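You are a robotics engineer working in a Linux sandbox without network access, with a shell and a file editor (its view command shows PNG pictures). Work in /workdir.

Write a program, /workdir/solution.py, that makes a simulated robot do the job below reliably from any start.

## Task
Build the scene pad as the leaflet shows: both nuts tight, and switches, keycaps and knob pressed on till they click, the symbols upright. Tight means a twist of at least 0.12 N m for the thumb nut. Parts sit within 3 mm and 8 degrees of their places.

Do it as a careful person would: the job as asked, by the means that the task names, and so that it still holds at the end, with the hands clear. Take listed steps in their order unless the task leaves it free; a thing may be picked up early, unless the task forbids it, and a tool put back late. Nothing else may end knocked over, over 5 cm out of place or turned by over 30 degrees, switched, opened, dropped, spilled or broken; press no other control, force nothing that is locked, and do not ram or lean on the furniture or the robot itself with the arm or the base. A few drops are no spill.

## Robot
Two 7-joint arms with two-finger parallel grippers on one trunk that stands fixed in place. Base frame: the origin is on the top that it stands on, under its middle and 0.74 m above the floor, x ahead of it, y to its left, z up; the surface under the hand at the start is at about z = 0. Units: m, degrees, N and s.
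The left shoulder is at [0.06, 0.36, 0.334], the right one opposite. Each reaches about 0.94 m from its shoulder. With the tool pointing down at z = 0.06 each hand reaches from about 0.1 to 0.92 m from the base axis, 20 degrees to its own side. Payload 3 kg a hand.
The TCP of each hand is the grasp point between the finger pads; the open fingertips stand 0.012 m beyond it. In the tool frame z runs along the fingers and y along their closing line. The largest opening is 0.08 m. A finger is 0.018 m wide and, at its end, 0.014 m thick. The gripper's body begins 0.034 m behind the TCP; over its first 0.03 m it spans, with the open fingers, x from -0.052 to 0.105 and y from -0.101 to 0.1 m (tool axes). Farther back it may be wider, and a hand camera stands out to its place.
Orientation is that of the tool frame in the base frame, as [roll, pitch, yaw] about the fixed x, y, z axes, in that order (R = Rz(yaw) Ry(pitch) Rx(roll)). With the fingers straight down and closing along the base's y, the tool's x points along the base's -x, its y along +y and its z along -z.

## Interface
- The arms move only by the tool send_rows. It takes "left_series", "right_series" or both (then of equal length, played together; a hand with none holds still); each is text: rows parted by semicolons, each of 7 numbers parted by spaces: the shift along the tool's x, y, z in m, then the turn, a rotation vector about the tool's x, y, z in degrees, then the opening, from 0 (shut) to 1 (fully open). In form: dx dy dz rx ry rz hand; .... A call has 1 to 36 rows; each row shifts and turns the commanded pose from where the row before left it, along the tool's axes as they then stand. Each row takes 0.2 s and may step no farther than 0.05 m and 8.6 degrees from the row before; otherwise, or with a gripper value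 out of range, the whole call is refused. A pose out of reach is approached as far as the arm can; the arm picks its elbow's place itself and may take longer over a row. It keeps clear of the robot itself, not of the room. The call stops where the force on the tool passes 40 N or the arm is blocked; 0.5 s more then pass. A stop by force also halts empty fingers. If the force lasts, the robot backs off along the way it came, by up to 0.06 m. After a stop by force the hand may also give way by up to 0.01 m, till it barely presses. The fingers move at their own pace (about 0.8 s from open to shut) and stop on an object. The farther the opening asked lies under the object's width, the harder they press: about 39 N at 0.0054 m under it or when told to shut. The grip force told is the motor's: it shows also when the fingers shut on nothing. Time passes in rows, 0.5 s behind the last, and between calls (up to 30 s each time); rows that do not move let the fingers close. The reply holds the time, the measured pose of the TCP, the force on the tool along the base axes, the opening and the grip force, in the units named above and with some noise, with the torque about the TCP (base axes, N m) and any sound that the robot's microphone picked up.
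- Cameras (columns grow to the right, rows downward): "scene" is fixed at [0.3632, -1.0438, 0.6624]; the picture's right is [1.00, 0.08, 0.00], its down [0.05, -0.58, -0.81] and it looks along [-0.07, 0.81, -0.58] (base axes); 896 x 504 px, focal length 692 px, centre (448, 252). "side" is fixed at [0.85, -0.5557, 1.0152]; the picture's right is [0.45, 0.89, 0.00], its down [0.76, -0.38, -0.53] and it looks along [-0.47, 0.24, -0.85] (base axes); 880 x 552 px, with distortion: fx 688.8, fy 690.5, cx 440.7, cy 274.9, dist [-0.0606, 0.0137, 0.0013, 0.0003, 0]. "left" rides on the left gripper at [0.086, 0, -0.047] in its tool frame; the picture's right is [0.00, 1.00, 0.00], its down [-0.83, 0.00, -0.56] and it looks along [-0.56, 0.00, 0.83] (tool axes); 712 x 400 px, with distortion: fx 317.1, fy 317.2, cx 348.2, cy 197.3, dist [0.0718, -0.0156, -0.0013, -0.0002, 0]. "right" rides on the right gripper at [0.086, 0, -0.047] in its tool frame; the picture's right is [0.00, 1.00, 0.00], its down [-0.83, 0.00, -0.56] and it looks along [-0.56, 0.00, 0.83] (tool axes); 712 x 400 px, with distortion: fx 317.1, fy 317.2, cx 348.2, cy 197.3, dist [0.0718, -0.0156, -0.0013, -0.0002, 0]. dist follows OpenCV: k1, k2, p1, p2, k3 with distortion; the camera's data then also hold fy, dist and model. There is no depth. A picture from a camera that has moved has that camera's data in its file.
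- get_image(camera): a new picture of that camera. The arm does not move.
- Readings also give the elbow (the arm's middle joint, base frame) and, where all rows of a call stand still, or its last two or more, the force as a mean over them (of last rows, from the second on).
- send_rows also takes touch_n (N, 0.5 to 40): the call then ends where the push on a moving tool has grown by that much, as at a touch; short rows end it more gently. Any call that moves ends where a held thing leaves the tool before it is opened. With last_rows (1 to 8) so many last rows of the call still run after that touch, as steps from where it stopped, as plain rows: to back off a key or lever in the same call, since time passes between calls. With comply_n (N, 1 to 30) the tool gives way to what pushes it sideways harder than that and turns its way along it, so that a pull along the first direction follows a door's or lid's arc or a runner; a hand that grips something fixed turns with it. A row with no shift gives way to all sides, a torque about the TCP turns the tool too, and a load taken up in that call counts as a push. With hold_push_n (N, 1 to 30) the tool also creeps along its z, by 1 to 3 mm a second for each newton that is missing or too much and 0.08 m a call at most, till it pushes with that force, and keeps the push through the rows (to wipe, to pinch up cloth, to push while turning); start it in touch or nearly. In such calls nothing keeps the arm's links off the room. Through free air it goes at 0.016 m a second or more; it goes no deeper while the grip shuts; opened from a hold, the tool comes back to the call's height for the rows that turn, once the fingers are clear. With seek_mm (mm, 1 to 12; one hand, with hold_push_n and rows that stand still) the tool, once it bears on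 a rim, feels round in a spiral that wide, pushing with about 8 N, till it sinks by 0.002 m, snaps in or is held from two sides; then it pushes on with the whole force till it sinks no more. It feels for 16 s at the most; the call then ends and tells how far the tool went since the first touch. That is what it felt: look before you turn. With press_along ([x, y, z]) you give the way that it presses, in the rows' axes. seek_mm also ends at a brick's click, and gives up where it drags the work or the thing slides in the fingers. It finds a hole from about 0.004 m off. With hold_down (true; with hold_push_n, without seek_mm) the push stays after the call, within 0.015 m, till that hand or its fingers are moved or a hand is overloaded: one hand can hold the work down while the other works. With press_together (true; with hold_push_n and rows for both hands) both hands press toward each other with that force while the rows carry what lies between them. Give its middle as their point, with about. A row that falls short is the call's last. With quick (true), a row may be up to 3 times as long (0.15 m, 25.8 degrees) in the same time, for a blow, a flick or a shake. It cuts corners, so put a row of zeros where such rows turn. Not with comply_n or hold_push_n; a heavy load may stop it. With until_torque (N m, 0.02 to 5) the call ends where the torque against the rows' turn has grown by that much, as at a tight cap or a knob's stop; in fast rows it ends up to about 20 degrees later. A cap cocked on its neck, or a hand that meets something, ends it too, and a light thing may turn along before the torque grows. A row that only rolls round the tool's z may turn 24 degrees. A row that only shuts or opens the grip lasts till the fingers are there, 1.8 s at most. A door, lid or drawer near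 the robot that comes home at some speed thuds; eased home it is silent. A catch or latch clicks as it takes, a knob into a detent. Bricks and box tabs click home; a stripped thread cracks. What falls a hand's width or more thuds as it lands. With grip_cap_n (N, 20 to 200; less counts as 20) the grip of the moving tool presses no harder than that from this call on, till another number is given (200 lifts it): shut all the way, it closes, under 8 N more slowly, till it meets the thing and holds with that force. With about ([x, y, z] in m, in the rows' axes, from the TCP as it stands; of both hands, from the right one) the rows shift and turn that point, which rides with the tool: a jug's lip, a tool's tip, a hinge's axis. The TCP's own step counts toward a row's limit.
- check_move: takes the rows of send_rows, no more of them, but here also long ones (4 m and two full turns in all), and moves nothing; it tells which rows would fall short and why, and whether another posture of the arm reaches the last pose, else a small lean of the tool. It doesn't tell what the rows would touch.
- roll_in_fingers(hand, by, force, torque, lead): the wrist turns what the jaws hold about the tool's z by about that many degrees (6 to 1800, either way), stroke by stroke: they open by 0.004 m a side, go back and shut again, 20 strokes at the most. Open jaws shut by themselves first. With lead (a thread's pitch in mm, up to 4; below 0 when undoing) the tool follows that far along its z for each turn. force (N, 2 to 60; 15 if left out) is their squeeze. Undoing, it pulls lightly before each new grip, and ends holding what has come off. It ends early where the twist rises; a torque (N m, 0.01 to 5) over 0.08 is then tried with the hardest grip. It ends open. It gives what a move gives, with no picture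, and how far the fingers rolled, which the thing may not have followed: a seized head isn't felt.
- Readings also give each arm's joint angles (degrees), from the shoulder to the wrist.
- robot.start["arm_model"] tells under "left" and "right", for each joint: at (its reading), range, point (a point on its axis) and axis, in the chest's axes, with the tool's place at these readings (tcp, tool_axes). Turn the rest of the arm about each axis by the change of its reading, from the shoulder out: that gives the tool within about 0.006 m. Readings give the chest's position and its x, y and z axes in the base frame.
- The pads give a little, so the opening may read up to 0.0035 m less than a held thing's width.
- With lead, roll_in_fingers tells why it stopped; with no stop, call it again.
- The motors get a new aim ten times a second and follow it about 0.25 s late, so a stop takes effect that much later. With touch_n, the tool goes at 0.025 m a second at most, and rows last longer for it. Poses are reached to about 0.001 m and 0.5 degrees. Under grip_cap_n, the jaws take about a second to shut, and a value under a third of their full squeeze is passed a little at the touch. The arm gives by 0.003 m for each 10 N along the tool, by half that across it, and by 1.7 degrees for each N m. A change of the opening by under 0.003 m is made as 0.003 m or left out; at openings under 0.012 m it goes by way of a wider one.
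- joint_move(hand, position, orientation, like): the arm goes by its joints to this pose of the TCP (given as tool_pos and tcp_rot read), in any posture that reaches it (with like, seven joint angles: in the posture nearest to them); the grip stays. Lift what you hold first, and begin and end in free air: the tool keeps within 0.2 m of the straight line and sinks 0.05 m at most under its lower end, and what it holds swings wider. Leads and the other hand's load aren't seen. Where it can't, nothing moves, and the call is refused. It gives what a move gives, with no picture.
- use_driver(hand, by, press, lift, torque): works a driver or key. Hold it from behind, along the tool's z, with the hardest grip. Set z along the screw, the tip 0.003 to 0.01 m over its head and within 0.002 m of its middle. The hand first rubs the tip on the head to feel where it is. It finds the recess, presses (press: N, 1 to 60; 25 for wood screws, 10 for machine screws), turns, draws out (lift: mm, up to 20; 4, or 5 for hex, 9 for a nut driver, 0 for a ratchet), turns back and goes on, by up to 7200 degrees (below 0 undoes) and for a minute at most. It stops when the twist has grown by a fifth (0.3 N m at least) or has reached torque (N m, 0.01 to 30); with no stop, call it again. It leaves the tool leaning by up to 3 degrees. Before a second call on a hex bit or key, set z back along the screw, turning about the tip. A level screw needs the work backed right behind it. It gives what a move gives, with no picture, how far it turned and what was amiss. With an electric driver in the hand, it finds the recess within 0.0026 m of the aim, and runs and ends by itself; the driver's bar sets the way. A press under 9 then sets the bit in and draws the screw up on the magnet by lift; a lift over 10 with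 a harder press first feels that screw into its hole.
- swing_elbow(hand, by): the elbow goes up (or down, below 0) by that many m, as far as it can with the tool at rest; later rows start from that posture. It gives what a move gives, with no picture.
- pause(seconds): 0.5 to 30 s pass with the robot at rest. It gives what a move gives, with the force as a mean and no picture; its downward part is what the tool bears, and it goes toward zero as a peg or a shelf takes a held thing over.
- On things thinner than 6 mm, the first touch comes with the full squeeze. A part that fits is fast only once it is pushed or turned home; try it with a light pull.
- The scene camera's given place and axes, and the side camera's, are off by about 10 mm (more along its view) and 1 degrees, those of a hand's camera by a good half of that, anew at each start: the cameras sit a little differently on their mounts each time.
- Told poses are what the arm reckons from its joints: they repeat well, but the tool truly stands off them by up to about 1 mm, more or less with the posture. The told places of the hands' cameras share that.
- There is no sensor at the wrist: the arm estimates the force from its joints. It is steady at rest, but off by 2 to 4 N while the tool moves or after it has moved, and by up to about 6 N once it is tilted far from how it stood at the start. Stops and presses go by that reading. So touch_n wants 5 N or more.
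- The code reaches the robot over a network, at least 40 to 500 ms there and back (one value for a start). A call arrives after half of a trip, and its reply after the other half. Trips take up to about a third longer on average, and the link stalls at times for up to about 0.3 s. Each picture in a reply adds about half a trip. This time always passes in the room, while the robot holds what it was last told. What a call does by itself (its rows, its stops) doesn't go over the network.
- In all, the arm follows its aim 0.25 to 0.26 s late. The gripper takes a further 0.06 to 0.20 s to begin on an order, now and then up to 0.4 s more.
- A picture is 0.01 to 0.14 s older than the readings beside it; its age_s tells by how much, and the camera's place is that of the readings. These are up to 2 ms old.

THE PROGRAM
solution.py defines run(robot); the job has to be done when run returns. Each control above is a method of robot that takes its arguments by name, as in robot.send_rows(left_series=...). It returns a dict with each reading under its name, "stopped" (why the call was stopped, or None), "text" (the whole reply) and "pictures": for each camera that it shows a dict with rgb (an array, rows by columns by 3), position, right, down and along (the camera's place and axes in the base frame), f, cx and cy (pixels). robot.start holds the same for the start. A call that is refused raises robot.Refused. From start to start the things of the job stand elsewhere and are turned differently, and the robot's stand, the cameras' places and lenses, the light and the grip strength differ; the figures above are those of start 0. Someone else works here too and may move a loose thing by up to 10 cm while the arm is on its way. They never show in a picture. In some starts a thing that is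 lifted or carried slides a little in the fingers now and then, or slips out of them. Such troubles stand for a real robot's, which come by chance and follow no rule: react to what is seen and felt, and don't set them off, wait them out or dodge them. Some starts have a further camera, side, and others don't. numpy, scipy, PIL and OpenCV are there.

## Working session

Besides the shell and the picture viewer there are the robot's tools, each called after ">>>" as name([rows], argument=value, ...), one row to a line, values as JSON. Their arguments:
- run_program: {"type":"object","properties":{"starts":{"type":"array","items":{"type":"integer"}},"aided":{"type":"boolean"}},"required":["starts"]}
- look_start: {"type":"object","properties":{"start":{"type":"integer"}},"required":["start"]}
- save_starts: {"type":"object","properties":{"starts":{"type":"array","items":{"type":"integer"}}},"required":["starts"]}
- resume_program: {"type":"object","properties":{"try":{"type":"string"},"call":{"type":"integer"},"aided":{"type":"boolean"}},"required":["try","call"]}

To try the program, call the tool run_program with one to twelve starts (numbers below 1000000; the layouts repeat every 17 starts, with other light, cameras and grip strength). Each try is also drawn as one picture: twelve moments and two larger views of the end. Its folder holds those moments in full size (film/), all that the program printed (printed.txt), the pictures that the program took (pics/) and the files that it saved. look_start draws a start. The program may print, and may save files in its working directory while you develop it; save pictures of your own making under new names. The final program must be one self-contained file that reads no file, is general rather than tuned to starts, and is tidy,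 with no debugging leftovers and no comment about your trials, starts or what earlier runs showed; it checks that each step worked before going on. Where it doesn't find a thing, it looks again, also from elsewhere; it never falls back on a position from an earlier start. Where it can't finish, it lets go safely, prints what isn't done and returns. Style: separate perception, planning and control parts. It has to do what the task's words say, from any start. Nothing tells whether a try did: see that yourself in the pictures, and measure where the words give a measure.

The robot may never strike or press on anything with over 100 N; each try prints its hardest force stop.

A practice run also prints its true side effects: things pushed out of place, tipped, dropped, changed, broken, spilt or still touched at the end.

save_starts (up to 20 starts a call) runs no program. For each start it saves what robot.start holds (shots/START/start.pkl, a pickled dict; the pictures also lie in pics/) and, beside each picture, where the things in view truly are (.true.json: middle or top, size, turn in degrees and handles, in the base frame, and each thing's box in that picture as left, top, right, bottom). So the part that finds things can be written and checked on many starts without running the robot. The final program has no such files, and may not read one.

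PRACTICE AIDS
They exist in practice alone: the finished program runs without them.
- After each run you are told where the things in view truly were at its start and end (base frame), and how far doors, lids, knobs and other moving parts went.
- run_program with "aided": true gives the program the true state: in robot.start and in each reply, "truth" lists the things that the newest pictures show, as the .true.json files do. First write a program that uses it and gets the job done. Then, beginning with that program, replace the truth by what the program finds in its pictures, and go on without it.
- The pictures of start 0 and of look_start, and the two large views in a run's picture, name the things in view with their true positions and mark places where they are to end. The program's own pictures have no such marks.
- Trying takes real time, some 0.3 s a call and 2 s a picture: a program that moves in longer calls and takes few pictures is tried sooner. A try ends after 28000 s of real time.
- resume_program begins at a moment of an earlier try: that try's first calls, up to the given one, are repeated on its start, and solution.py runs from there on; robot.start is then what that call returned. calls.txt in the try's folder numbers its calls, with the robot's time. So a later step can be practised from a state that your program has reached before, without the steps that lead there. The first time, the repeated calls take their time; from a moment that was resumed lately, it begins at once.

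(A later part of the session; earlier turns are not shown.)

```bash
cd /workdir; cat src/c_shapes.py src/c_spot.py
```

```text
# ------------------------------------------------------------------------------------------------------
# The things' edges as an eye sees them, in frames with the origin under each thing's middle
# ------------------------------------------------------------------------------------------------------

def base_edges(eye):
    return join(outline(rectangle(175.3, 75.7, z=7.4), DARK, 4, eye, 4),
                outline(rectangle(155.7, 43.9, z=14), LIGHT, 4, eye, 1),
                outline(rectangle(160.1, 4.3, y=-34.4, z=8.7), ORANGE, 4))


def covered_base_edges(eye):
    return join(outline(rectangle(175.3, 75.7, z=7.4), DARK, 4, eye, 4),
                outline(rectangle(160.1, 4.3, y=-34.4, z=8.7), ORANGE, 4))


def leaflet_corners(pose):
    half, depth = LEAFLET_WIDTH / 2, LEAFLET_DEPTH
    return apply(pose, [(x, y, z) for x in (-half, half) for y, z in ((0, 0), (depth, 0), (LEAFLET_LEAN, LEAFLET_HEIGHT))])


def leaflet_edges(eye):
    face = leaflet_corners(np.eye(4))[[0, 3, 5, 2]]
    return strokes(face, np.roll(face, -1, 0), face.mean(0), PAPER, 8)


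def sheet_edges(thickness, hue, eye):
    edges = silhouette(np.r_[rectangle(160, 58), rectangle(160, 58, z=thickness)], hue, 4, eye)
    return pick(edges, (np.abs(edges.at[:, :2]) < np.array(SHEET) / 2 - 4 * MM).any(1))


def board_edges(eye):
    holes = [outline(circle(6, x / MM, y / MM, 1.6, 10)[::-1], GREEN, 3, eye) for x, y in STUDS]
    encoder = silhouette(np.r_[square(12, 38, 0, 1.6), square(12, 38, 0, 8)], -GREEN, 3, eye)
    return join(sheet_edges(1.6, GREEN, eye), encoder, *holes)


def plate_edges(eye):
    holes = [outline(square(14.1, x / MM, y / MM, 5)[::-1], ORANGE, 3, eye, 1.5) for x, y in KEYS.values()]
    holes += [outline(circle(5.5, x / MM, y / MM, 5, 10)[::-1], ORANGE, 3, eye) for x, y in STUDS]
    return join(sheet_edges(5, ORANGE, eye), outline(square(15.2, 38, 0, 5)[::-1], ORANGE, 3, eye, 1.5), *holes)


NUT_BODY = np.r_[circle(17.35, z=2.2), circle(17.35, z=11)]
CAP_BODY = np.r_[square(17.8), square(15.3, z=9.4)]
KNOB_BODY = np.r_[circle(19.8, count=72), circle(19.8, z=15.2, count=72)]
SWITCH_BODIES = [(np.r_[square(11.8), square(13.6, z=1.1), square(14, z=4.9)], DARK),
                 (np.r_[square(15.6, z=5), square(15.6, z=5.8), square(12.7, z=11.4)], SHINY),
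                 (np.r_[square(4, z=11.5), square(4, z=15)], RED)]


def nut_edges(eye):
    return join(silhouette(NUT_BODY, YELLOW, 3, eye), outline(circle(5.6, z=11, count=10), DARK, 3))


def nut_marks(eye):
    return join(outline(circle(17.2, z=11), SHINY, 3), outline(circle(5.6, z=11, count=16), DARK, 3))


def near_sides(side, z, hue, eye):
    """The sides of a square that face the eye; the hue is that of their outer neighbour against them."""
    return outline(square(side, z=z)[::-1], hue, 1.5, eye, 1.5)


def stem_edges(eye):
    red = outline(square(6.65, z=11.5), RED, 1.2, inset=0.6)
    return pick(red, red.at[:, :2] @ unit(eye[:2]) > -MM)


def switch_edges(eye):
    return join(stem_edges(eye), outline(square(12.7, z=11.4), LIGHT, 1.5, inset=1), near_sides(15.6, 4.9, DARK, eye),
                near_sides(13.6, 1.1, LIGHT, eye))


def switch_marks(eye):
    return join(stem_edges(eye), near_sides(12.7, 11.5, SHINY, eye), near_sides(15.6, 4.9, DARK, eye))


def seated_switch_edges(eye):
    return join(stem_edges(eye), outline(square(12.7, z=11.4), SHINY, 1.5, inset=1), near_sides(15.6, 5, ORANGE, eye))


PLUS = np.array([(x * c - y * s, x * s + y * c, 10) for c, s in ((1, 0), (0, 1), (-1, 0), (0, -1))
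                 for x, y in ((4.85, -1.4), (4.85, 1.4), (1.4, 1.4))]) * MM
# For each cap: the hue of its body against grey, the hue of its symbol against its body, and the symbol.
CAP_LOOKS = {
    "record": (RED, (0, 0.5, 0.5), [circle(8.6, z=10, count=16)]),
    "play": (GREEN, LIGHT, [np.array([(-3.3, -4.75, 10), (4.9, 0, 10), (-3.3, 4.75, 10)]) * MM]),
    "pause": (YELLOW, -YELLOW / 2, [rectangle(2.5, 8.6, x, z=10) for x in (-2.3, 2.3)]),
    "stop": (DARK, LIGHT, [square(7.5, z=10)]),
    "plus": (BLUE, LIGHT, [PLUS]),
    "minus": (-GREEN / 2 + BLUE * 0.8, LIGHT, [rectangle(9.6, 2.75, z=10)]),
}


def symbol_edges(name, eye):
    _, ink, symbol = CAP_LOOKS[name]
    return join(*(outline(corners, ink, 1.3, inset=0.5) for corners in symbol))


def cap_edges(name, eye):
    return join(silhouette(CAP_BODY, CAP_LOOKS[name][0], 1.5, eye), symbol_edges(name, eye))


def knob_edges(eye):
    side = silhouette(KNOB_BODY, SHINY, 0.85, eye)
    return join(outline(circle(18.3, z=16, count=66), SHINY, 0.85), pick(side, side.at[:, 2] < 15 * MM))


# A kind of part: its edges, those of them that show against any background, the support that a true sighting
# has at least, its width between the fingers, its box, the number of turns about its axis that leave it the
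# same, the places of the fingertips on it, and the height at which the fingers have to cover it.
Kind = namedtuple("Kind", "name edges marks sure width size turns grips waist", defaults=[0.0])


def small_kind(name, edges, marks, sure, width, height, turns, tips, waist):
    grips = [level(0, 0, tips * MM, yaw) for yaw in range(0, 360, 30 if turns == 12 else 90)]
    return Kind(name, edges, marks, sure, width * MM, np.array([width, width, height]) * MM, turns, grips, waist * MM)


BOARD = Kind("board", board_edges, board_edges, 0.42, 12 * MM, np.array([*SHEET, BOARD_THICK]), 1,
             [level(*SHAFT, 2.8 * MM, yaw) for yaw in (90, -90)])
PLATE = Kind("plate", plate_edges, plate_edges, 0.42, SHEET[1], np.array([*SHEET, PLATE_THICK]), 1,
             [level(0, 0, 0.5 * MM, yaw) @ shift(-22 * MM) for yaw in (0, 180)])
NUT = small_kind("nut", nut_edges, nut_marks, 0.52, 17.4, 11, 12, 4.5, 7)
SWITCH = small_kind("switch", switch_edges, switch_marks, 0.58, 15.6, 15, 4, 3, 5.4)
KNOB = small_kind("knob", knob_edges, knob_edges, 0.48, 20, 16, 12, 4, 9)
CAPS = {name: small_kind(name, partial(cap_edges, name), partial(symbol_edges, name), 0.55, 18, 10, turns, 0.7, 1.5)
        for name, turns in zip(KEYS, (4, 1, 2, 4, 4, 2))}
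SMALL_KINDS = {kind.name: kind for kind in (NUT, SWITCH, KNOB, *CAPS.values())}
SHEET_COLOURS = {"board": "green", "plate": "orange"}


def lump_of(kind):
    """Stands for a small part that may lie in any way, so that it has no edges to be known by."""
    return small_kind(kind.name, None, None, 0, 26, 16, 12, 0.7, 5)


def fallen(kind, bodies, tilts):
    """The kinds that stand for a small part which has tipped toward -x by one of these angles."""
    kinds = []
    for tilt in tilts:
        lie = turn("y", -tilt) @ shift(z=-kind.size[2] / 2)
        lie[2, 3] -= min(apply(lie, corners)[:, 2].min() for corners, _ in bodies)
        edges = partial(silhouettes, [(apply(lie, corners), hue) for corners, hue in bodies])
        kinds.append(small_kind(kind.name, edges, None, 0.6, kind.width / MM, kind.width / MM, 1, 0.7, 7))
    return kinds


FALLEN = {"switch": fallen(SWITCH, SWITCH_BODIES, (103, 142)), "knob": fallen(KNOB, [(KNOB_BODY, SHINY)], (90,)),
          "nut": fallen(NUT, [(NUT_BODY, YELLOW), (np.r_[circle(10), circle(10, z=2.2)], YELLOW)], (90, 180)),
          **{name: fallen(CAPS[name], [(CAP_BODY, CAP_LOOKS[name][0])], (97.6, 180)) for name in KEYS}}


# A place in the pad: the part's edges and pose there, how high over it the part can first touch, and under
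# which height it has found its way in.
Seat = namedtuple("Seat", "label kind edges pose entry entered")
SEATS = (
    [Seat("board", BOARD, board_edges, shift(z=DECK_Z), 20 * MM, 12 * MM),
     Seat("plate", PLATE, plate_edges, shift(z=PLATE_Z - PLATE_THICK), 18.4 * MM, 11 * MM)]
    + [Seat(f"{side} nut", NUT, None, shift(*stud, PLATE_Z), 13.4 * MM, 7.5 * MM)
       for side, stud in zip(SIDES, STUDS)]
    + [Seat(f"{name} switch", SWITCH, seated_switch_edges, shift(*key, SWITCH_Z), 6 * MM, 3.6 * MM)
       for name, key in KEYS.items()]
    + [Seat(f"{name} cap", CAPS[name], partial(symbol_edges, name), shift(*key, 27.1 * MM), 4 * MM, 2.9 * MM)
       for name, key in KEYS.items()]
    + [Seat("knob", KNOB, knob_edges, shift(*SHAFT, 27 * MM), 10 * MM, 8 * MM)])


def unhidden(edges, eye, corners):
    """Those of the edges that no upright box with these corners hides from the eye."""
    ends = (np.array([corners.min(0), corners.max(0)])[:, None] - edges.at) / (eye - edges.at + 1e-9)
    return pick(edges, np.maximum(ends.min(0).max(1), 0) >= ends.max(0).min(1))


def built_edges(seats, eye):
    """The plate and the small parts on it, in the pad's frame."""
    shaft = box_corners(shift(*SHAFT), (6 * MM, 6 * MM, SHAFT_TOP))
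    sets = []
    for seat in (seat for seat in seats[1:] if seat.kind is not NUT):
        edges = moved(seat.pose, seat.edges(eye - place_of(seat.pose)))
        if seat.kind is PLATE:                              # the base's stripe blurs the plate's front edge
            edges = unhidden(pick(edges, edges.at[:, 1] > MM - SHEET[1] / 2), eye, shaft)
        for other in seats[2:]:
            if other is not seat:
                edges = unhidden(edges, eye, box_corners(other.pose, other.kind.size, 0.3 * MM))
        sets.append(edges)
    return join(*sets)


def box_corners(pose, size, margin=0.0):
    length, width, height = np.asarray(size) / MM + margin / MM * np.array([2, 2, 1])
    return apply(pose, np.r_[rectangle(length, width), rectangle(length, width, z=height)])


# ------------------------------------------------------------------------------------------------------
# Finding things without knowing where they are
# ------------------------------------------------------------------------------------------------------

def ramp(values, low, high):
    return np.clip((values - low) / (high - low), 0, 1).astype(np.float32)


def colour_maps(view):
    light, red, yellow = np.moveaxis(view.tints, -1, 0)
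    brightest = cv2.dilate(light, np.ones((9, 9)))
    busy = cv2.blur(brightest - cv2.erode(light, np.ones((9, 9))), (15, 15))
    return {"orange": ramp(red, 0.2, 0.45) * ramp(yellow, 0.3, 0.6),
            "green": ramp(-red, 0.1, 0.3),
            "dark": ramp(-light, 0.25, 0.55) * ramp(np.abs(red), 0.35, 0.2),
            "print": ramp(cv2.blur(brightest, (15, 15)), 0.02, 0.15) * ramp(busy, 0.2, 0.45)}


def patch(length, width, x=0.0, y=0.0, z=0.0, rim=None):
    """Points that fill a level rectangle, or only its rim; in mm."""
    points = np.stack(np.meshgrid(np.linspace(-0.5, 0.5, 41) * length, np.linspace(-0.5, 0.5, 21) * width, 0), -1)
    points = points.reshape(-1, 3)
    if rim:
        points = points[(np.abs(points[:, :2]) >= np.array([length, width]) / 2 - rim).any(1)]
    return (points + [x, y, z]) * MM


def sheet_stencil(colour, height):
    return [(colour, 1, patch(152, 52, z=height)), (colour, -1, patch(184, 80, z=height, rim=5))]


# Stencils: the colour to look for, whether it speaks for or against the thing, and where.
BASE_STENCIL = [("dark", 1, patch(170, 70, y=1, z=8, rim=6)), ("orange", 0.4, patch(150, 1, y=-34.4, z=8)),
                ("dark", -1, patch(198, 98, z=8, rim=4)), ("orange", -2, patch(150, 50, y=5, z=12))]
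LEAFLET_STENCIL = (
    [("print", 0.25, patch(400, 20, y=share * LEAFLET_LEAN / MM, z=share * LEAFLET_HEIGHT / MM))
     for share in (0.1, 0.35, 0.6, 0.85)]
    + [("print", -0.4, patch(400, 20, y=-40))]
    + [("print", -0.2, patch(20, 20, x, 0.35 * LEAFLET_LEAN / MM, 0.35 * LEAFLET_HEIGHT / MM)) for x in (-245, 245)])


def ground(middle, half, cell):
    """A square grid of points on the table."""
    steps = np.arange(-half, half, cell)
    return np.stack(np.meshgrid(steps + middle[0], steps + middle[1], 0), -1)[:, :, 0]


def best_match(views, stencil, middle, half, cell, yaws):
    """The level pose within the square at which the stencil suits the views best, and its score (about 1)."""
    grid, maps = ground(middle, half, cell), [colour_maps(view) for view in views]
    layers = []
    for colour, _, points in stencil:
        spots = grid + [0, 0, points[0, 2]]
        seen = sum(view.plan(np.ones(view.hidden.shape, np.float32), spots) for view in views)
        layers.append(sum(view.plan(own[colour], spots) for view, own in zip(views, maps)) / np.maximum(seen, 1))
    reach = int(max(norm(points[:, :2], axis=1).max() for _, _, points in stencil) / cell) + 1
    winner, best_score = None, -np.inf
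    for yaw in yaws:
        score = 0
        for layer, (_, weight, points) in zip(layers, stencil):
            kernel = np.zeros((2 * reach + 1,) * 2, np.float32)
            columns, rows = np.round(apply(turn("z", yaw), points)[:, :2] / cell).astype(int).T + reach
            np.add.at(kernel, (rows, columns), weight / len(points))
            score = score + cv2.filter2D(layer, -1, kernel, borderType=cv2.BORDER_CONSTANT)
        if score.max() > best_score:
            winner, best_score = level(*grid[np.unravel_index(score.argmax(), score.shape)], yaw), score.max()
    return winner, best_score


def stripe_redness(views, base):
    stripe = apply(base, patch(150, 5, y=-34.4, z=8.7))[None]
    return max(view.plan(view.tints[..., 1], stripe).mean() for view in views)


def fit_leaflet(views, guess):
    return sweep(leaflet_edges, views, guess, 0.045, range(-14, 15), 2.5 * MM)[0]


def find_leaflet_and_base(views):
    """Their poses from views of the whole table; None for one that isn't seen."""
    leaflet, score = best_match(views, LEAFLET_STENCIL, (0.3, 0), 0.7, 0.012, range(0, 360, 5))
    if score < 0.6:
        return None, None
    leaflet = fit_leaflet(views, leaflet)
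    views, sightings = [view.without(leaflet_corners(leaflet)) for view in views], []
    for view in views:
        rough, _ = best_match([view], BASE_STENCIL, (0.25, 0), 0.5, 4 * MM, range(0, 360, 5))
        sightings += [settle(base_edges, [view], rough @ turn("z", yaw), (0.01, 0.01, 0.2 * MM, 0.01, 0.01, 4), (4, 3, 2, 1.5))
                      for yaw in (0, 180)]
    base = max(sightings, key=lambda sighting: sighting.support * sighting.count)
    front = max((base.pose, base.pose @ turn("z", 180)), key=partial(stripe_redness, views))
    return leaflet, front if base.support > 0.5 and stripe_redness(views, front) > 0.15 else None


def camera_fix_and_base(views, guess):
    """The correction of the camera's told pose, and the base's pose, on which all the views agree; or None."""
    fit = adjust(base_edges, views, lambda view, x: inv(view.told @ twist(x[:6])) @ guess @ twist(x[6:]),
                 [6 * MM] * 3 + [0.6] * 3 + [0.01, 0.01, MM, 0.1, 0.1, 3], (30, 25, 20, 15, 10, 8, 5, 3, 2, 2))
    if len(views) >= 4 and fit.support > 0.6:
        return twist(fit.values[:6]), guess @ twist(fit.values[6:])


Blob = namedtuple("Blob", "place name distance alone")
HUES = {"minus": -56, "plus": -113, "play": 164, "record": 30, "pause": 80}


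def name_by_colour(tints):
    """What a small thing seems to be, from the tints of a patch that covers it."""
    light, red, _ = np.sort(tints, 0).T
    _, *colour = tints[np.argsort(-norm(tints[:, 1:], axis=1))[:40]].mean(0)
    hue, depth = np.degrees(np.arctan2(colour[1], colour[0])), norm(colour)
    darkest, lightest = light[:30].mean(), light[-15:].mean()
    if depth > 0.38:
        name = min(HUES, key=lambda name: abs(wrap(HUES[name] - hue)))
        return "nut" if name == "pause" and (hue < 77 or depth < 0.88) else name
    if red[-6:].mean() > 0.17:
        return "switch"
    if darkest < -0.72 and lightest > 0.08:
        return "stop"
    return "knob" if depth < 0.15 and darkest < -0.15 else None


def blobs(view):
    """The small things on the table in this view; one that doesn't stand alone may be a piece of something larger."""
    eye, cell = place_of(view.camera), 2 * MM
    grid = ground(eye, min(1.6 * eye[2], 0.4), cell) + [0, 0, 8 * MM]
    tints = view.plan(cv2.GaussianBlur(view.tints, (0, 0), max(0.5, 0.4 * cell * view.lens[0, 0] / eye[2])), grid)
    shown = view.plan(np.ones(view.hidden.shape, np.uint8), grid)
    table = cv2.medianBlur(np.clip(128 + 100 * tints, 0, 255).astype(np.uint8), 31) / np.float32(100) - 1.275
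    tints = (tints - table) * shown[..., None]
    fine, coarse = (cv2.GaussianBlur(view.tints[..., 0], (0, 0), blur) for blur in (0.7, 2))
    detail = view.plan(cv2.GaussianBlur(np.abs(fine - coarse), (0, 0), 1.5), grid)
    detail = np.maximum(detail - 1.5 * np.median(detail[shown >= shown.max()]), 0)
    energy = cv2.GaussianBlur(norm(tints * np.float32([0.6, 1, 0.7]), axis=2), (0, 0), 1.0)
    lumps = cv2.GaussianBlur(np.minimum(energy + 4 * detail, 0.35), (0, 0), 2.8)
    peaks = (lumps == cv2.dilate(lumps, np.ones((11, 11)))) & (lumps > 0.14) & (norm(table[..., 1:], axis=2) < 0.15)
    peaks &= cv2.erode(shown, np.ones((13, 13)), borderValue=0) > 0
    spokes = np.arange(5, 15)[:, None, None] * circle(2, count=24)[:, :2] / MM
    found = []
    for row, column in zip(*np.nonzero(peaks)):
        alone = view.sample(spokes + [column, row], energy).min(0).max() < 0.75 * min(lumps[row, column], 0.2)
        right, down = np.round(np.clip(3 * (grid[row, column] - eye)[:2] / eye[2], -2, 2)).astype(int)
        name = name_by_colour(tints[max(row + down - 6, 0):row + down + 7, max(column + right - 6, 0):column + right + 7].reshape(-1, 3))
        if name:
            found.append(Blob(grid[row, column] * [1, 1, 0], name, norm(grid[row, column] - eye), alone))
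    return found


def steps_across(shape, view, pose, offsets, width):
    """The colour steps across the shape's visible edges (offsets x edges x 3) as it is shifted, and their hues."""
    middle = apply(pose, (0, 0, 8 * MM))
    slides = (view.project(middle + offsets) - view.project(middle)).reshape(-1, 1, 2)
    edges = shape(place_of(inv(pose) @ view.camera))
    shown, pixels, normals = in_picture(view, moved(inv(view.camera) @ pose, edges))
    if shown.sum() < 8:
        return np.zeros((*offsets.shape[:-1], 1, 3)), SHINY[None]
    steps = np.subtract(*(view.sample(pixels + slides + way * normals, view.smooth) for way in (-width, width)))
    return steps.reshape(*offsets.shape[:-1], -1, 3), edges.hue[shown]


def sweep(shape, views, guess, reach, yaws, cell=MM):
    """Poses within the level reach of the guess at which the shape lies best on edges: one for each yaw, best first."""
    offsets, found = ground((0, 0), reach, cell).reshape(-1, 3), []
    for pose in guess @ turn("z", np.array(yaws)):
        contrasts = np.hstack([contrast(*steps_across(shape, view, pose, offsets, 1.5)) for view in views])
        scores = np.tanh(contrasts / 25).mean(1)
        found.append((scores.max(), frame(offsets[scores.argmax()]) @ pose))
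    return [pose for _, pose in sorted(found, key=lambda item: -item[0])]


def faint_fit(shape, view, guess, reach):
    """The pose, within the level reach of the guess, of a thing that mirrors what is round it.

    Its edges are faint and of any colour, so the steps are averaged along them and count by how far they stand
    out from the steps beside them.
    """
    offsets = ground((0, 0), reach + 2 * MM, 0.4 * MM)
    steps = uniform_filter1d(steps_across(shape, view, guess, offsets, 0.9)[0], 6, axis=2)
    sizes = norm(steps - gaussian_filter(steps, (3, 3, 0, 0)), axis=-1)
    scores = (sizes / (gaussian_filter(sizes, (4, 4, 0)) + 3)).mean(-1)
    scores = (scores - np.median(scores)) * (np.abs(offsets).max(-1) <= reach)
    peak = norm(offsets - offsets.reshape(-1, 3)[scores.argmax()], axis=-1) < 0.6 * MM
    weights = np.maximum(scores[peak] - 0.6 * scores.max(), 1e-9)
    return Sighting(frame(np.average(offsets[peak], 0, weights)) @ guess, scores.max(), sizes.shape[-1])


def recognise(kind, view, guess, spreads):
    """The pose of a part near the guess, whatever is behind it."""
    return faint_fit(knob_edges, view, guess, 3 * spreads[0]) if kind is KNOB else settle(kind.marks, [view], guess, spreads)


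def locate(kind, view, guess, reach=5 * MM, yaws=(-8, 0, 8)):
    """The pose of a part that the view shows within a few millimetres and degrees of the guess."""
    if kind.name in SHEET_COLOURS:
        return settle(kind.edges, [view], guess, (6 * MM, 6 * MM, 5 * MM, 4, 4, 4), (16, 12, 8, 5, 3, 2, 1.5))
    guess = level(*place_of(guess)[:2], 0, yaw_of(guess))
    if kind is KNOB:
        return faint_fit(kind.edges, view, guess, reach)
    starts = sweep(kind.edges, [view], guess, reach, [0] if kind is NUT else yaws)[:3]
    pose, support, count = best(settle(kind.edges, [view], start, ON_TABLE, (3, 2, 1.5)) for start in starts)
    if kind.marks:
        support = np.sqrt(support * settle(kind.marks, [view], pose, ON_TABLE, (2, 1.5)).support)
    return Sighting(frame(place_of(pose), guess[:3, :3]) if kind is NUT else pose, support, count)


def discover(kind, view, rough):
    """The pose of a part whose place is roughly known, but not how it is turned."""
    if kind.name not in SHEET_COLOURS:
        return locate(kind, view, rough, 15 * MM, np.arange(0, 360 / kind.turns, 10))
    starts = [raised(rough, height) @ turn("z", yaw) for yaw in (0, 180) for height in (0, 0.014, 0.028)]
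    return locate(kind, view, best(locate(kind, view, start) for start in starts).pose)
```

```bash
cd /workdir; cat src/c_watch.py src/d_kin.py src/e_room.py
```

```text
PAD_BOX = np.array([176, 76, 16]) * MM
LOOK_ALIKES = {"nut": ["pause"], "pause": ["nut"], "knob": ["stop"], "stop": ["knob"], "record": ["switch"],
               "switch": ["stop", "record", "knob"]}
Portrait = namedtuple("Portrait", "arm view pad")            # a view of the pad from above, and the pad's pose in it


def unlikeness(kind, blob):
    names = [kind.name] + LOOK_ALIKES.get(kind.name, [])
    return names.index(blob.name) if blob.name in names else np.inf


class Bench:
    """What is known about the table: the pad, the leaflet, the loose parts and the ground not yet searched."""

    def __init__(self, leaflet, pad):
        self.leaflet, self.pad = leaflet, pad
        self.mounted = []
        self.sheets = {"board": None, "plate": None}        # those that lie loose, with their poses once seen
        self.rest = None                                    # where the plate lay on its rails
        self.blobs = []
        self.suspect = None                                 # where a part fell, till one is taken again
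        self.search_anew()

    def search_anew(self):
        cells = ground((0, 0), 0.52, 0.04).reshape(-1, 3)
        cells = apply(self.pad, cells[(np.abs(cells[:, :2]) > (0.12, 0.07)).any(1)]) * [1, 1, 0]
        self.unseen = cells[self.in_the_open(cells, 0.025)]

    def in_the_open(self, places, margin):
        """Whether the places are on the table round the pad, and neither under nor behind the leaflet."""
        x, y, _ = apply(inv(self.leaflet), places).T
        near = (np.abs(apply(inv(self.pad), places)[..., :2]) < np.array([0.56, 0.38]) - 1.6 * margin).all(-1)
        return near & ((np.abs(x) > LEAFLET_WIDTH / 2 + margin) | (y < -margin))

    def note(self, view):
        """Replaces what was known by what the view shows, as far as it shows it well."""
        eye = place_of(view.camera)
        self.note_sheets(view)
        view = view.without(box_corners(self.pad, PAD_BOX), box_corners(self.pad, (0.155, 0.05, 0.04)))
        for pose in self.sheets.values():
            if pose is not None:
                view.hide(box_corners(pose, (*SHEET, PLATE_THICK), 2 * MM))

        def shown(places):
            around = np.reshape(places, (-1, 1, 3)) + square(36, z=8)
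            near = (np.abs(around - eye)[..., :2] < min(1.5 * eye[2], 0.33)).all((1, 2))
            return near & view.plan(np.ones(view.hidden.shape, np.uint8), around).all(1)

        fresh = [blob for blob in blobs(view) if self.in_the_open(blob.place, 0)]
        kept = []
        for old in self.blobs:
            twins = [k for k, new in enumerate(fresh) if norm(new.place - old.place) < 0.018]
            if twins and fresh[twins[0]].distance > (1.3 if fresh[twins[0]].alone >= old.alone else 0.7) * old.distance:
                fresh[twins[0]] = old
            elif not twins and not shown(old.place)[0]:
                kept.append(old)
        self.blobs = kept + fresh
        if len(self.unseen):
            self.unseen = self.unseen[~shown(self.unseen)]

    def note_sheets(self, view):
        eye = place_of(view.camera)
        for name in self.sheets:
            if eye[2] > 0.2:
                stencil = sheet_stencil(SHEET_COLOURS[name], 10)
                pose, score = best_match([view], stencil, eye, min(1.6 * eye[2], 0.7), 5 * MM, range(0, 180, 6))
                if score > 0.75:
                    self.sheets[name] = raised(pose, 8 * MM)

    def leads(self, kind, unlikely=False):
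        """Rough poses at which such a part may lie, the likeliest first."""
        if kind.name in SHEET_COLOURS:
            return [pose for pose in [self.sheets.get(kind.name)] if pose is not None]
        middle = place_of(self.pad) if self.suspect is None else self.suspect
        ranked = sorted(self.blobs, key=lambda blob: (not blob.alone, unlikeness(kind, blob), norm(blob.place - middle)))
        return [frame(blob.place) for blob in ranked if unlikely or blob.alone and unlikeness(kind, blob) < np.inf]

    def colour_suits(self, kind, pose):
        return any(unlikeness(kind, blob) < np.inf for blob in self.blobs if apart(frame(blob.place), pose) < 0.015)

    def neighbours(self, part):
        """Kinds and rough poses of the small parts that lie close to this one, the nearest first."""
        others = [(SMALL_KINDS[blob.name], frame(blob.place)) for blob in self.blobs if blob.alone]
        return sorted((pair for pair in others if 0.015 < apart(pair[1], part) < 0.13), key=lambda pair: apart(pair[1], part))

    def next_to_search(self):
        """The unseen place nearest to the suspect one, or else to the pad; it then counts as searched."""
        middle = place_of(self.pad) if self.suspect is None else self.suspect
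        place = self.unseen[norm(self.unseen - middle, axis=1).argmin()]
        self.unseen = self.unseen[norm(self.unseen - place, axis=1) > 0.06]
        return place

    def taken(self, kind, pose):
        self.blobs = [blob for blob in self.blobs if apart(frame(blob.place), pose) > 0.015]
        self.sheets.pop(kind.name, None)
        self.suspect = None
        if kind is PLATE and self.rest is None and pose[2, 3] > 8 * MM:
            self.rest = pose

    def laid_down(self, kind, pose):
        if kind.name in SHEET_COLOURS:
            self.sheets[kind.name] = pose
        else:
            self.blobs.append(Blob(apply(pose, (0, 0, 8 * MM)) * [1, 1, 0], kind.name, 0.2, True))

    def dropped(self, kind, place):
        """A part fell near this place: the search starts there."""
        if kind.name in SHEET_COLOURS:
            self.sheets[kind.name] = None
        self.search_anew()
        self.suspect = place * [1, 1, 0]

    def clutter(self, but=None):
        """Balls that stand for what lies on the table, without the part at the given pose."""
        balls = [(*blob.place[:2], 0.006, 0.0125) for blob in self.blobs
                 if (blob.alone or blob.name != "knob") and (but is None or apart(frame(blob.place), but) > 0.015)]
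        balls += [(*apply(self.pad, (*pin, 0.031)), 0.006) for pin in STUDS + [SHAFT] * bool(self.mounted)]
        balls += [(*apply(self.pad @ seat.pose, (0, 0, seat.kind.size[2] - 0.007)), 0.0105) for seat in self.mounted[2:]]
        slabs = [(self.pad, PAD_BOX, 0.003)] + [(self.pad, SHEET, PLATE_Z - 0.01)] * (len(self.mounted) >= 2)
        slabs += [(pose, SHEET, 0.0) for pose in self.sheets.values()
                  if pose is not None and (but is None or apart(pose, but) > 0.03)]
        for pose, size, height in slabs:
            places = np.meshgrid(*(np.linspace(-0.5, 0.5, count) * (side - 0.018) for side, count in zip(size, (12, 4))))
            balls += [(*apply(pose, (x, y, height)), 0.01) for x, y in zip(*map(np.ravel, places))]
        rest, ahead = (self.sheets.get("plate"), 0.14) if self.rest is None else (self.rest, 0.04)
        if rest is not None:                                # its rails may lie to either side till the plate is seen closely
            balls += [(*apply(rest, (x, y, 0))[:2], 0.006, 0.007) for x in (-0.045, 0.045) for y in np.arange(-0.135, ahead, 0.01)]
        return np.array(balls)

    @property
    def top(self):
        """The edges and the stencil of the pad as far as it is built."""
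        if len(self.mounted) >= 2:
            return partial(built_edges, self.mounted), sheet_stencil("orange", PLATE_Z / MM)
        if self.mounted:
            return covered_base_edges, sheet_stencil("green", DECK_Z / MM)
        return base_edges, BASE_STENCIL

    def track_pad(self, views, wide=False):
        """Measures the pad anew, since it slides easily. Tells whether it was found."""
        edges, stencil = self.top
        guess = level(*place_of(self.pad), yaw_of(self.pad))
        if wide:
            yaws = yaw_of(guess) + np.arange(-60, 61, 4)
            guess = best_match(views, stencil, place_of(guess), 0.25, 3 * MM, yaws)[0]
        for reaches, needed in (((5, 3, 2, 1.5), 0.7), ((20, 15, 10, 7, 5, 3, 2, 1.5), 0.42)):
            sighting = settle(edges, views, guess, (4 * MM, 4 * MM, 1.5 * MM, 0.3, 0.3, 3), reaches)
            if sighting.support > needed and sighting.count > 24:
                self.pad = sighting.pose
                return True
        return False

    def relief(self, points):
        """Heights of the pad, as far as it is built, at points of its frame."""
        boxes = [((0, 0), PAD_BOX[:2], 9 * MM), ((0, 0), SHEET, PLATE_Z)]
        boxes += [(pin, 6 * MM, top) for pin, top in zip(STUDS + [SHAFT], (STUD_TOP, STUD_TOP, SHAFT_TOP))]
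        for seat in self.mounted[2:]:
            top = seat.pose[2, 3] + seat.kind.size[2]
            boxes += [(seat.pose[:2, 3], seat.kind.width, top - 3.5 * MM * (seat.kind is SWITCH)), (seat.pose[:2, 3], 5 * MM, top)]
        return np.max([top * (np.abs(points[..., :2] - middle) < np.divide(size, 2)).all(-1) for middle, size, top in boxes], 0)

    def stray(self, portrait, view):
        """Points of the pad's frame that fill a thing which has come to lie on or at the pad since the portrait; or None."""
        grid = ground((0, 0), 0.12, MM)[55:-55] + (0, 0, 0.025)
        (old, was_shown), (new, shown) = (
            [own.plan(image, apply(pad, grid)) for image in (cv2.GaussianBlur(own.tints, (0, 0), 0.8), np.ones(own.hidden.shape))]
            for own, pad in ((portrait.view, portrait.pad), (view, self.pad)))
        weights, leeway = np.float32([0.6, 1, 0.7]), np.ones((3, 3))
        change = norm((new - np.clip(new, cv2.erode(old, leeway), cv2.dilate(old, leeway))) * weights, axis=2)
        change = np.where(self.relief(grid) > 0, change, np.minimum(change, 1.3 * norm(new * weights, axis=2)))
        odd = ramp(change, 0.1, 0.22) * (was_shown * shown > 0)
        lumps = cv2.GaussianBlur(odd, (0, 0), 5)
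        if lumps.max() < 0.25:
            return None
        points = grid[(odd > 0.5) & (norm(grid - grid.reshape(-1, 3)[lumps.argmax()], axis=2) < 0.016)]
        rays = points - place_of(inv(self.pad) @ view.camera)
        layers = [points + rays * (z - 0.025) / rays[:, 2:] for z in np.arange(0.046, 0.005, -0.002)]
        return next(layer for layer in layers if layer[0, 2] < np.percentile(self.relief(layer), 70) + 7 * MM)


# ======================================================================================================
# Planning: the arms' kinematics and the room around them
# ======================================================================================================

def beads(start, end, radius, count):
    return [(*point, radius) for point in np.linspace(start, end, count)]


SHOULDER = np.array([0.06, -0.36, 0.334])                   # of the right arm; the left is its mirror image
UPPER_ARM, FOREARM = np.array([0.0825, 0, 0.316]), np.array([-0.0825, 0, 0.384])
WRIST_OFFSET, WRIST_TO_TCP = 0.088, 0.207
MIRROR = np.diag([1.0, -1, 1, 1])

# Balls (x, y, z, radius) that fill each link, in the frame of the joint that moves it.
LINK_BALLS = [np.array(balls) for balls in (
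    beads((0, 0, -0.19), (0, 0, -0.13), 0.056, 3) + beads((0, -0.02, -0.09), (0, -0.07, 0), 0.057, 3),
    beads((0, 0, 0), (0, 0.07, 0), 0.057, 3) + beads((0, 0.03, 0.07), (0, 0, 0.18), 0.057, 3),
    beads((0, 0, 0.22), (0.0825, 0.055, 0.316), 0.056, 4),
    beads((0, 0, 0), (0, -0.055, 0), 0.055, 2) + beads((-0.04, -0.03, 0.05), (-0.0825, 0, 0.11), 0.056, 2),
    beads((0, 0, -0.24), (0, 0.015, -0.19), 0.055, 2) + beads((0, 0.055, -0.15), (0, 0.09, -0.06), 0.032, 4)
    + [(0, 0.08, 0, 0.05), (0, 0.045, 0, 0.05)],
    [(0, 0, 0, 0.048), (-0.044, 0, -0.005, 0.045)] + beads((-0.088, 0, -0.035), (-0.088, 0, 0.03), 0.046, 3),
)]
HAND_BALLS = np.array(
    beads((0, -0.08, -0.055), (0, 0.08, -0.055), 0.025, 7) + beads((0, -0.075, -0.08), (0, 0.075, -0.08), 0.028, 6)
    + beads((0, -0.075, -0.125), (0, 0.075, -0.125), 0.022, 2) + beads((0, 0, -0.115), (0, 0, -0.15), 0.045, 2)
    + beads((-0.046, -0.012, -0.051), (-0.046, 0.012, -0.051), 0.008, 2) + [(-0.034, 0, -0.066, 0.019)]
    + beads((0.094, -0.009, -0.062), (0.094, 0.009, -0.062), 0.012, 2) + [(0.06, 0, -0.08, 0.012), (0.09, 0, -0.072, 0.015)]
    + beads((0, -0.025, -0.022), (0, 0.025, -0.022), 0.014, 3) + beads((0, -0.018, 0), (0, 0.018, 0), 0.012, 3))
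FINGER_BALLS = 6                                            # the last of the hand's
FOOT_BALLS = np.array(
    beads((0, 0, 0.005), (0, 0, 0.089), 0.0688, 4) + [(0, 0, 0.134, 0.0665)] + beads((-0.054, 0, 0.081), (-0.069, 0, 0.049), 0.064, 2)
    + beads((-0.003, -0.0685, 0), (-0.135, -0.046, 0), 0.0143, 8) + beads((-0.003, 0.0685, 0), (-0.135, 0.046, 0), 0.0143, 8)
) + [*SHOULDER[:2], 0, 0]
MAST_BALLS = np.array(
    beads((0, 0, 0.005), (0, 0, 0.04), 0.052, 2) + beads((0.04, 0, 0.085), (-0.11, 0, 0.085), 0.032, 6)
    + beads((-0.005, 0, 0.11), (-0.17, 0, 0.85), 0.027, 22) + [(-0.17, 0, 0.85, 0.15)])
NO_LOAD = np.zeros((0, 4))
PERCH = np.array([47.0, -20, 0, 70, 0, 152, 0])             # high over the shoulder; the camera overlooks the table
FIRST_BALL = np.cumsum([0] + [len(balls) for balls in LINK_BALLS + [HAND_BALLS]])


class Chain:
    """Forward and closed-form inverse kinematics of one arm, for many postures at once."""

    def __init__(self, side, ranges):
        self.mirror = MIRROR if side == "left" else np.eye(4)
        self.low, self.high = np.array(ranges, float).T
        self.foot = FOOT_BALLS * np.diag(self.mirror)

    def _links(self, q):
        steps = (frame(SHOULDER) @ turn("z", q[..., 0]), turn("y", q[..., 1]), turn("z", q[..., 2]),
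                 frame(UPPER_ARM) @ turn("y", q[..., 3]), frame(FOREARM) @ turn("z", q[..., 4]),
                 turn("y", q[..., 5]), shift(-WRIST_OFFSET, 0, WRIST_TO_TCP) @ turn("z", q[..., 6]))
        return list(itertools.accumulate(steps, np.matmul))

    def tool(self, q):
        return self.mirror @ self._links(np.asarray(q, float))[-1] @ self.mirror

    def balls(self, q, load=NO_LOAD):
        """The balls of the links, the hand and its load, in that order: postures x balls x 4."""
        links = self._links(np.atleast_2d(q))
        sets = LINK_BALLS + [np.r_[HAND_BALLS, load * np.diag(self.mirror)]]
        middles = np.concatenate([balls[:, :3] @ link[:, :3, :3].transpose(0, 2, 1) + link[:, None, :3, 3]
                                  for link, balls in zip(links, sets)], 1)
        radii = np.broadcast_to(np.concatenate(sets)[:, 3:], middles.shape[:2] + (1,))
        return np.concatenate([middles, radii], 2) * np.diag(self.mirror)

    def slack(self, q):
        """Degrees to the nearest end of any joint's range."""
        return np.minimum(q - self.low, self.high - q).min(-1)

    def postures(self, pose, step=4.0):
        """All postures that reach the pose, sampled along the last joint."""
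        q7 = np.tile(np.arange(self.low[6], self.high[6], step), 4)
        wrist_way, shoulder_way = np.repeat([[1, 1, -1, -1], [1, -1, 1, -1]], len(q7) // 4, axis=1)
        wrist = self.mirror @ pose @ self.mirror @ turn("z", -q7) @ shift(WRIST_OFFSET, 0, -WRIST_TO_TCP)
        back = np.einsum("nji,nj->ni", wrist[:, :3, :3], SHOULDER - wrist[:, :3, 3])
        upper, fore = norm(UPPER_ARM), norm(FOREARM)
        with np.errstate(invalid="ignore"):
            bend = np.arccos(((back ** 2).sum(1) - upper ** 2 - fore ** 2) / (2 * upper * fore))
            q4 = np.degrees(bend + np.arccos(UPPER_ARM @ FOREARM / (upper * fore)))
            wanted = -FOREARM - turn("y", -q4)[:, :3, :3] @ UPPER_ARM
            swing = np.arccos(wanted[:, 2] / np.hypot(back[:, 0], back[:, 2]))
        q6 = np.degrees(wrist_way * swing - np.arctan2(back[:, 0], back[:, 2]))
        seen = np.einsum("nij,nj->ni", turn("y", q6)[:, :3, :3], back)
        q5 = np.degrees(np.arctan2(0, wanted[:, 0]) - np.arctan2(seen[:, 1], seen[:, 0]))
        r = wrist @ turn("y", -q6) @ turn("z", -q5) @ turn("y", -q4)
        q1 = np.degrees(np.arctan2(shoulder_way * r[:, 1, 2], shoulder_way * r[:, 0, 2]))
        q2 = np.degrees(shoulder_way * np.arccos(np.clip(r[:, 2, 2], -1, 1)))
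        q3 = np.degrees(np.arctan2(shoulder_way * r[:, 2, 1], -shoulder_way * r[:, 2, 0]))
        q = np.c_[wrap(q1), q2, wrap(q3), q4, wrap(q5), wrap(q6 - 90) + 90, q7]
        return q[self.slack(q) > 0]

    def follow(self, q, pose):
        """The posture that small joint steps reach from q when the tool is led to the pose."""
        q = np.array(q, float)
        for _ in range(25):
            tools = self.tool(q + np.r_[np.zeros((1, 7)), 0.01 * np.eye(7)])
            misses = inv(tools) @ pose
            misses = np.c_[misses[:, :3, 3] / 0.004, Rotation.from_matrix(misses[:, :3, :3]).as_rotvec(degrees=True)]
            if norm(misses[0]) < 0.02:
                return q
            slope = (misses[0] - misses[1:]).T / 0.01
            for _ in range(2):
                step = slope.T @ np.linalg.solve(slope @ slope.T + 1e-3 * np.eye(6), misses[0])
                slope = slope * np.where(step > 0, q < self.high - 3, q > self.low + 3)
            q = np.clip(q + step * min(1.0, 8 / (np.abs(step).max() + 1e-9)), self.low + 2, self.high - 2)
        return None


def ball_gaps(balls, others):
    """Smallest gap for each posture between its balls and the others, which stand still or move with it."""
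    if others.ndim == 2:
        distances = cdist(balls[..., :3].reshape(-1, 3), others[:, :3]).reshape(*balls.shape[:2], -1)
    else:
        distances = norm(balls[:, :, None, :3] - others[:, None, :, :3], axis=-1)
    return (distances - balls[:, :, None, 3] - others[..., None, :, 3]).min((1, 2))


TRAVEL_FLOOR = 0.055
BERTH = 0.032                                               # the robot keeps its hands at least that far from itself
ELBOW_ROOM = 0.17                                           # what any arm needs round its shoulder to turn
JOINT_WEIGHTS = np.array([1, 1.5, 1, 1, 0.7, 0.7, 0.2])


class Room:
    """Where the arms may go.

    At first they stay high and over the ground that the robot covered at the start. Once the leaflet is found,
    they keep off it and in front of its back, where a wall may be.
    """

    def __init__(self, arms):
        self.arms, self.leaflet, self.clutter = arms, None, None
        self.at_start = np.r_[self.robot_balls(), [[*SHOULDER * (1, way, 1), ELBOW_ROOM] for way in (1, -1)]]
        self.fence = self._fence(turn("z", np.arange(0, 360, 10.0))[:, :3, 0], 0.02)

    def _fence(self, normals, slack):
        return np.c_[normals, (self.at_start[:, :3] @ normals.T + self.at_start[:, 3:]).max(0) + slack]

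    def robot_balls(self, without=None):
        """The mast and the arms. Once the room is furnished, the arm that doesn't work waits on its perch."""
        resting = without is not None and self.leaflet is not None
        return np.concatenate([MAST_BALLS] + [np.r_[arm.chain.foot, arm.chain.balls(PERCH if resting else arm.q)[0]]
                                              for arm in self.arms if arm is not without])

    def in_the_way(self, arm, q):
        """The balls of the robot that can hide the table from this arm's camera."""
        return np.r_[self.robot_balls(without=arm), arm.chain.foot, arm.chain.balls(q)[0, :FIRST_BALL[6]]]

    def furnish(self, leaflet, backward):
        corners = leaflet_corners(leaflet)
        self.leaflet = ConvexHull(corners).equations
        self.fence = self._fence(backward[None], 0.0)
        self.fence[0, 3] = max(self.fence[0, 3], (corners @ backward).max() - 0.02)

    def clearance(self, arm, q, load=NO_LOAD, at_work=False):
        """For each posture, the smallest gap that is left beyond the margins; below zero it isn't safe.

        The arm travels high over the clutter and well away from the robot; at work it may come close to both.
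        """
        balls = arm.chain.balls(q, load)
        middles, radii, heights = balls[..., :3], balls[..., 3], balls[..., 2] - balls[..., 3]
        _, shoulder, _, elbow, forearm, wrist, hand, held = FIRST_BALL
        other, berth = self.robot_balls(without=arm), BERTH + (0.0 if at_work else 0.009)
        gaps = [((self.fence[:, 3] - middles @ self.fence[:, :3].T).min(2) - radii).min(1),
                ball_gaps(balls[:, shoulder:], other[:len(MAST_BALLS)]) - (0.0 if at_work else 0.012),
                ball_gaps(balls[:, shoulder:], other[len(MAST_BALLS):]) - berth,
                ball_gaps(balls[:, forearm:], arm.chain.foot) - berth,
                ball_gaps(balls[:, forearm + 2:], balls[:, :shoulder]) - berth,
                ball_gaps(balls[:, wrist:], balls[:, shoulder:elbow - 2]) - berth * 0.7,
                ball_gaps(balls[:, hand:], balls[:, elbow:wrist - 2]),
                heights[:, shoulder:hand].min(1) - TRAVEL_FLOOR]
        if self.leaflet is not None:
            gaps.append(((middles @ self.leaflet[:, :3].T + self.leaflet[:, 3]).max(2) - radii).min(1) - 0.015)
        if not at_work:
            gaps.append(heights[:, forearm:].min(1) - (LEAFLET_HEIGHT + 0.03 if self.leaflet is None else TRAVEL_FLOOR))
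        elif self.clutter is not None:
            body = slice(hand, held - FINGER_BALLS)
            gaps.append(ball_gaps(balls[:, body], self.clutter) - 0.002)
        return np.min(gaps, 0)

    def awkwardness(self, arm, q, load=NO_LOAD, at_work=False):
        """A cost for each posture: infinite if it isn't safe, low with the elbow up, a straight wrist and room."""
        q = np.atleast_2d(q)
        clearance, slack = self.clearance(arm, q, load, at_work), arm.chain.slack(q)
        cost = (0.3 * np.abs(q[:, 2]) + 0.4 * np.maximum(0, np.abs(q[:, 4]) - 45) + np.maximum(0, q[:, 3] - 160)
                + 3 * np.maximum(0, 8 - slack) + 2000 * np.maximum(0, 0.012 - clearance))
        return np.where((clearance > 0) & (slack > 1.5), cost, np.inf)

    def posture(self, arm, hover, work=None, load=NO_LOAD):
        """The best posture to travel to at the hovering pose, from which the tool can go on to work; and its cost."""
        above, below = arm.chain.postures(hover), arm.chain.postures(hover if work is None else work)
        if not len(above) or not len(below):
            return None, np.inf
        costs = self.awkwardness(arm, above, load)
        if work is not None:
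            leaps = cdist(above, below, "chebyshev")
            onward = self.awkwardness(arm, below, load, True) + np.where(leaps < 60, np.maximum(0, leaps - 25), np.inf)
            costs = np.maximum(costs, onward.min(1))
        costs += 0.04 * np.abs(above - arm.q).sum(1)
        return (above[costs.argmin()], costs.min()) if np.isfinite(costs.min()) else (None, np.inf)

    def hand_room(self, tool):
        """The gap that any hand at this pose has to the mast and the arms' feet, beyond what it must keep."""
        hand = np.c_[apply(tool, HAND_BALLS[:, :3]), HAND_BALLS[:, 3]][None]
        return min(ball_gaps(hand, MAST_BALLS)[0], *(ball_gaps(hand, arm.chain.foot)[0] - BERTH for arm in self.arms))

    def straight_way(self, arm, goal, load):
        """Tool poses that lead gently along a straight line to the goal posture; None if the arm can't follow it."""
        tools = arm.chain.tool(np.linspace(arm.q, goal, 30))
        start, end = tools[[0, -1]]
        yaw = np.diff(np.unwrap([yaw_of(tool) for tool in tools], period=360)).sum()
        lean = [frame(rotation=pose[:3, :3]) for pose in (start, turn("z", -yaw) @ end)]
        count = int(max(norm(place_of(end) - place_of(start)) / 0.024, (abs(yaw) + norm(untwist(inv(lean[0]) @ lean[1]))) / 8))
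        poses = [frame(place_of(start) + share * (place_of(end) - place_of(start))) @ turn("z", share * yaw) @ blend(*lean, share)
                 for share in np.linspace(0, 1, count + 2)]
        postures = [arm.q]
        for pose in poses[1:]:
            postures.append(arm.chain.follow(postures[-1], pose))
            if postures[-1] is None:
                return None
        self.clutter = None
        if (self.clearance(arm, np.array(postures[1:]), load, True) > 0).all() and np.abs(postures[-1] - goal).max() < 70:
            return poses

    def routes(self, arm, goal, load, dice):
        """Yields lists of postures that lead to the goal along free, straight joint paths, shortest first."""
        start = arm.q
        needed = min(0.0, self.clearance(arm, start, load)[0] - 2 * MM)

        def free(a, b):
            postures = np.linspace(a, b, int(np.abs(b - a).max() / 2.5) + 2)
            least = np.minimum(0, needed + np.abs(postures - start).max(1) * 0.5 * MM)
            return all((self.clearance(arm, postures[::stride], load) >= least[::stride]).all()
                       for stride in (6, 1))

        def length(*way):
            return sum(norm((b - a) * JOINT_WEIGHTS) for a, b in zip(way, way[1:]))

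        if free(start, goal):
            yield [goal]
        vias = start + dice.uniform(0, 1, (500, 1)) * (goal - start)
        vias += dice.normal(size=vias.shape) * dice.uniform(5, 40, (500, 1))
        vias = vias[(arm.chain.slack(vias) > 4) & (self.clearance(arm, vias, load) > 5 * MM)]
        from_start, to_goal = [], []
        for via in sorted(vias, key=lambda via: length(start, via, goal))[:150]:
            ends = free(start, via), free(via, goal)
            if all(ends):
                yield [via, goal]
            elif any(ends):
                (from_start if ends[0] else to_goal).append(via)
        for a, b in sorted(itertools.product(from_start, to_goal), key=lambda pair: length(start, *pair, goal))[:300]:
            if free(a, b):
                yield [a, b, goal]


def legs(chain, start, end):
    """Splits a straight joint path till the tool keeps near the straight line, and not far under it, on each leg."""
    places = chain.tool(np.linspace(start, end, 9))[:, :3, 3]
    astray = norm(places - np.linspace(places[0], places[-1], 9), axis=1).max()
    if astray < 0.14 and places[:, 2].min() > places[[0, -1], 2].min() - 0.035:
        return [end]
    middle = (start + end) / 2
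    return legs(chain, start, middle) + legs(chain, middle, end)
```

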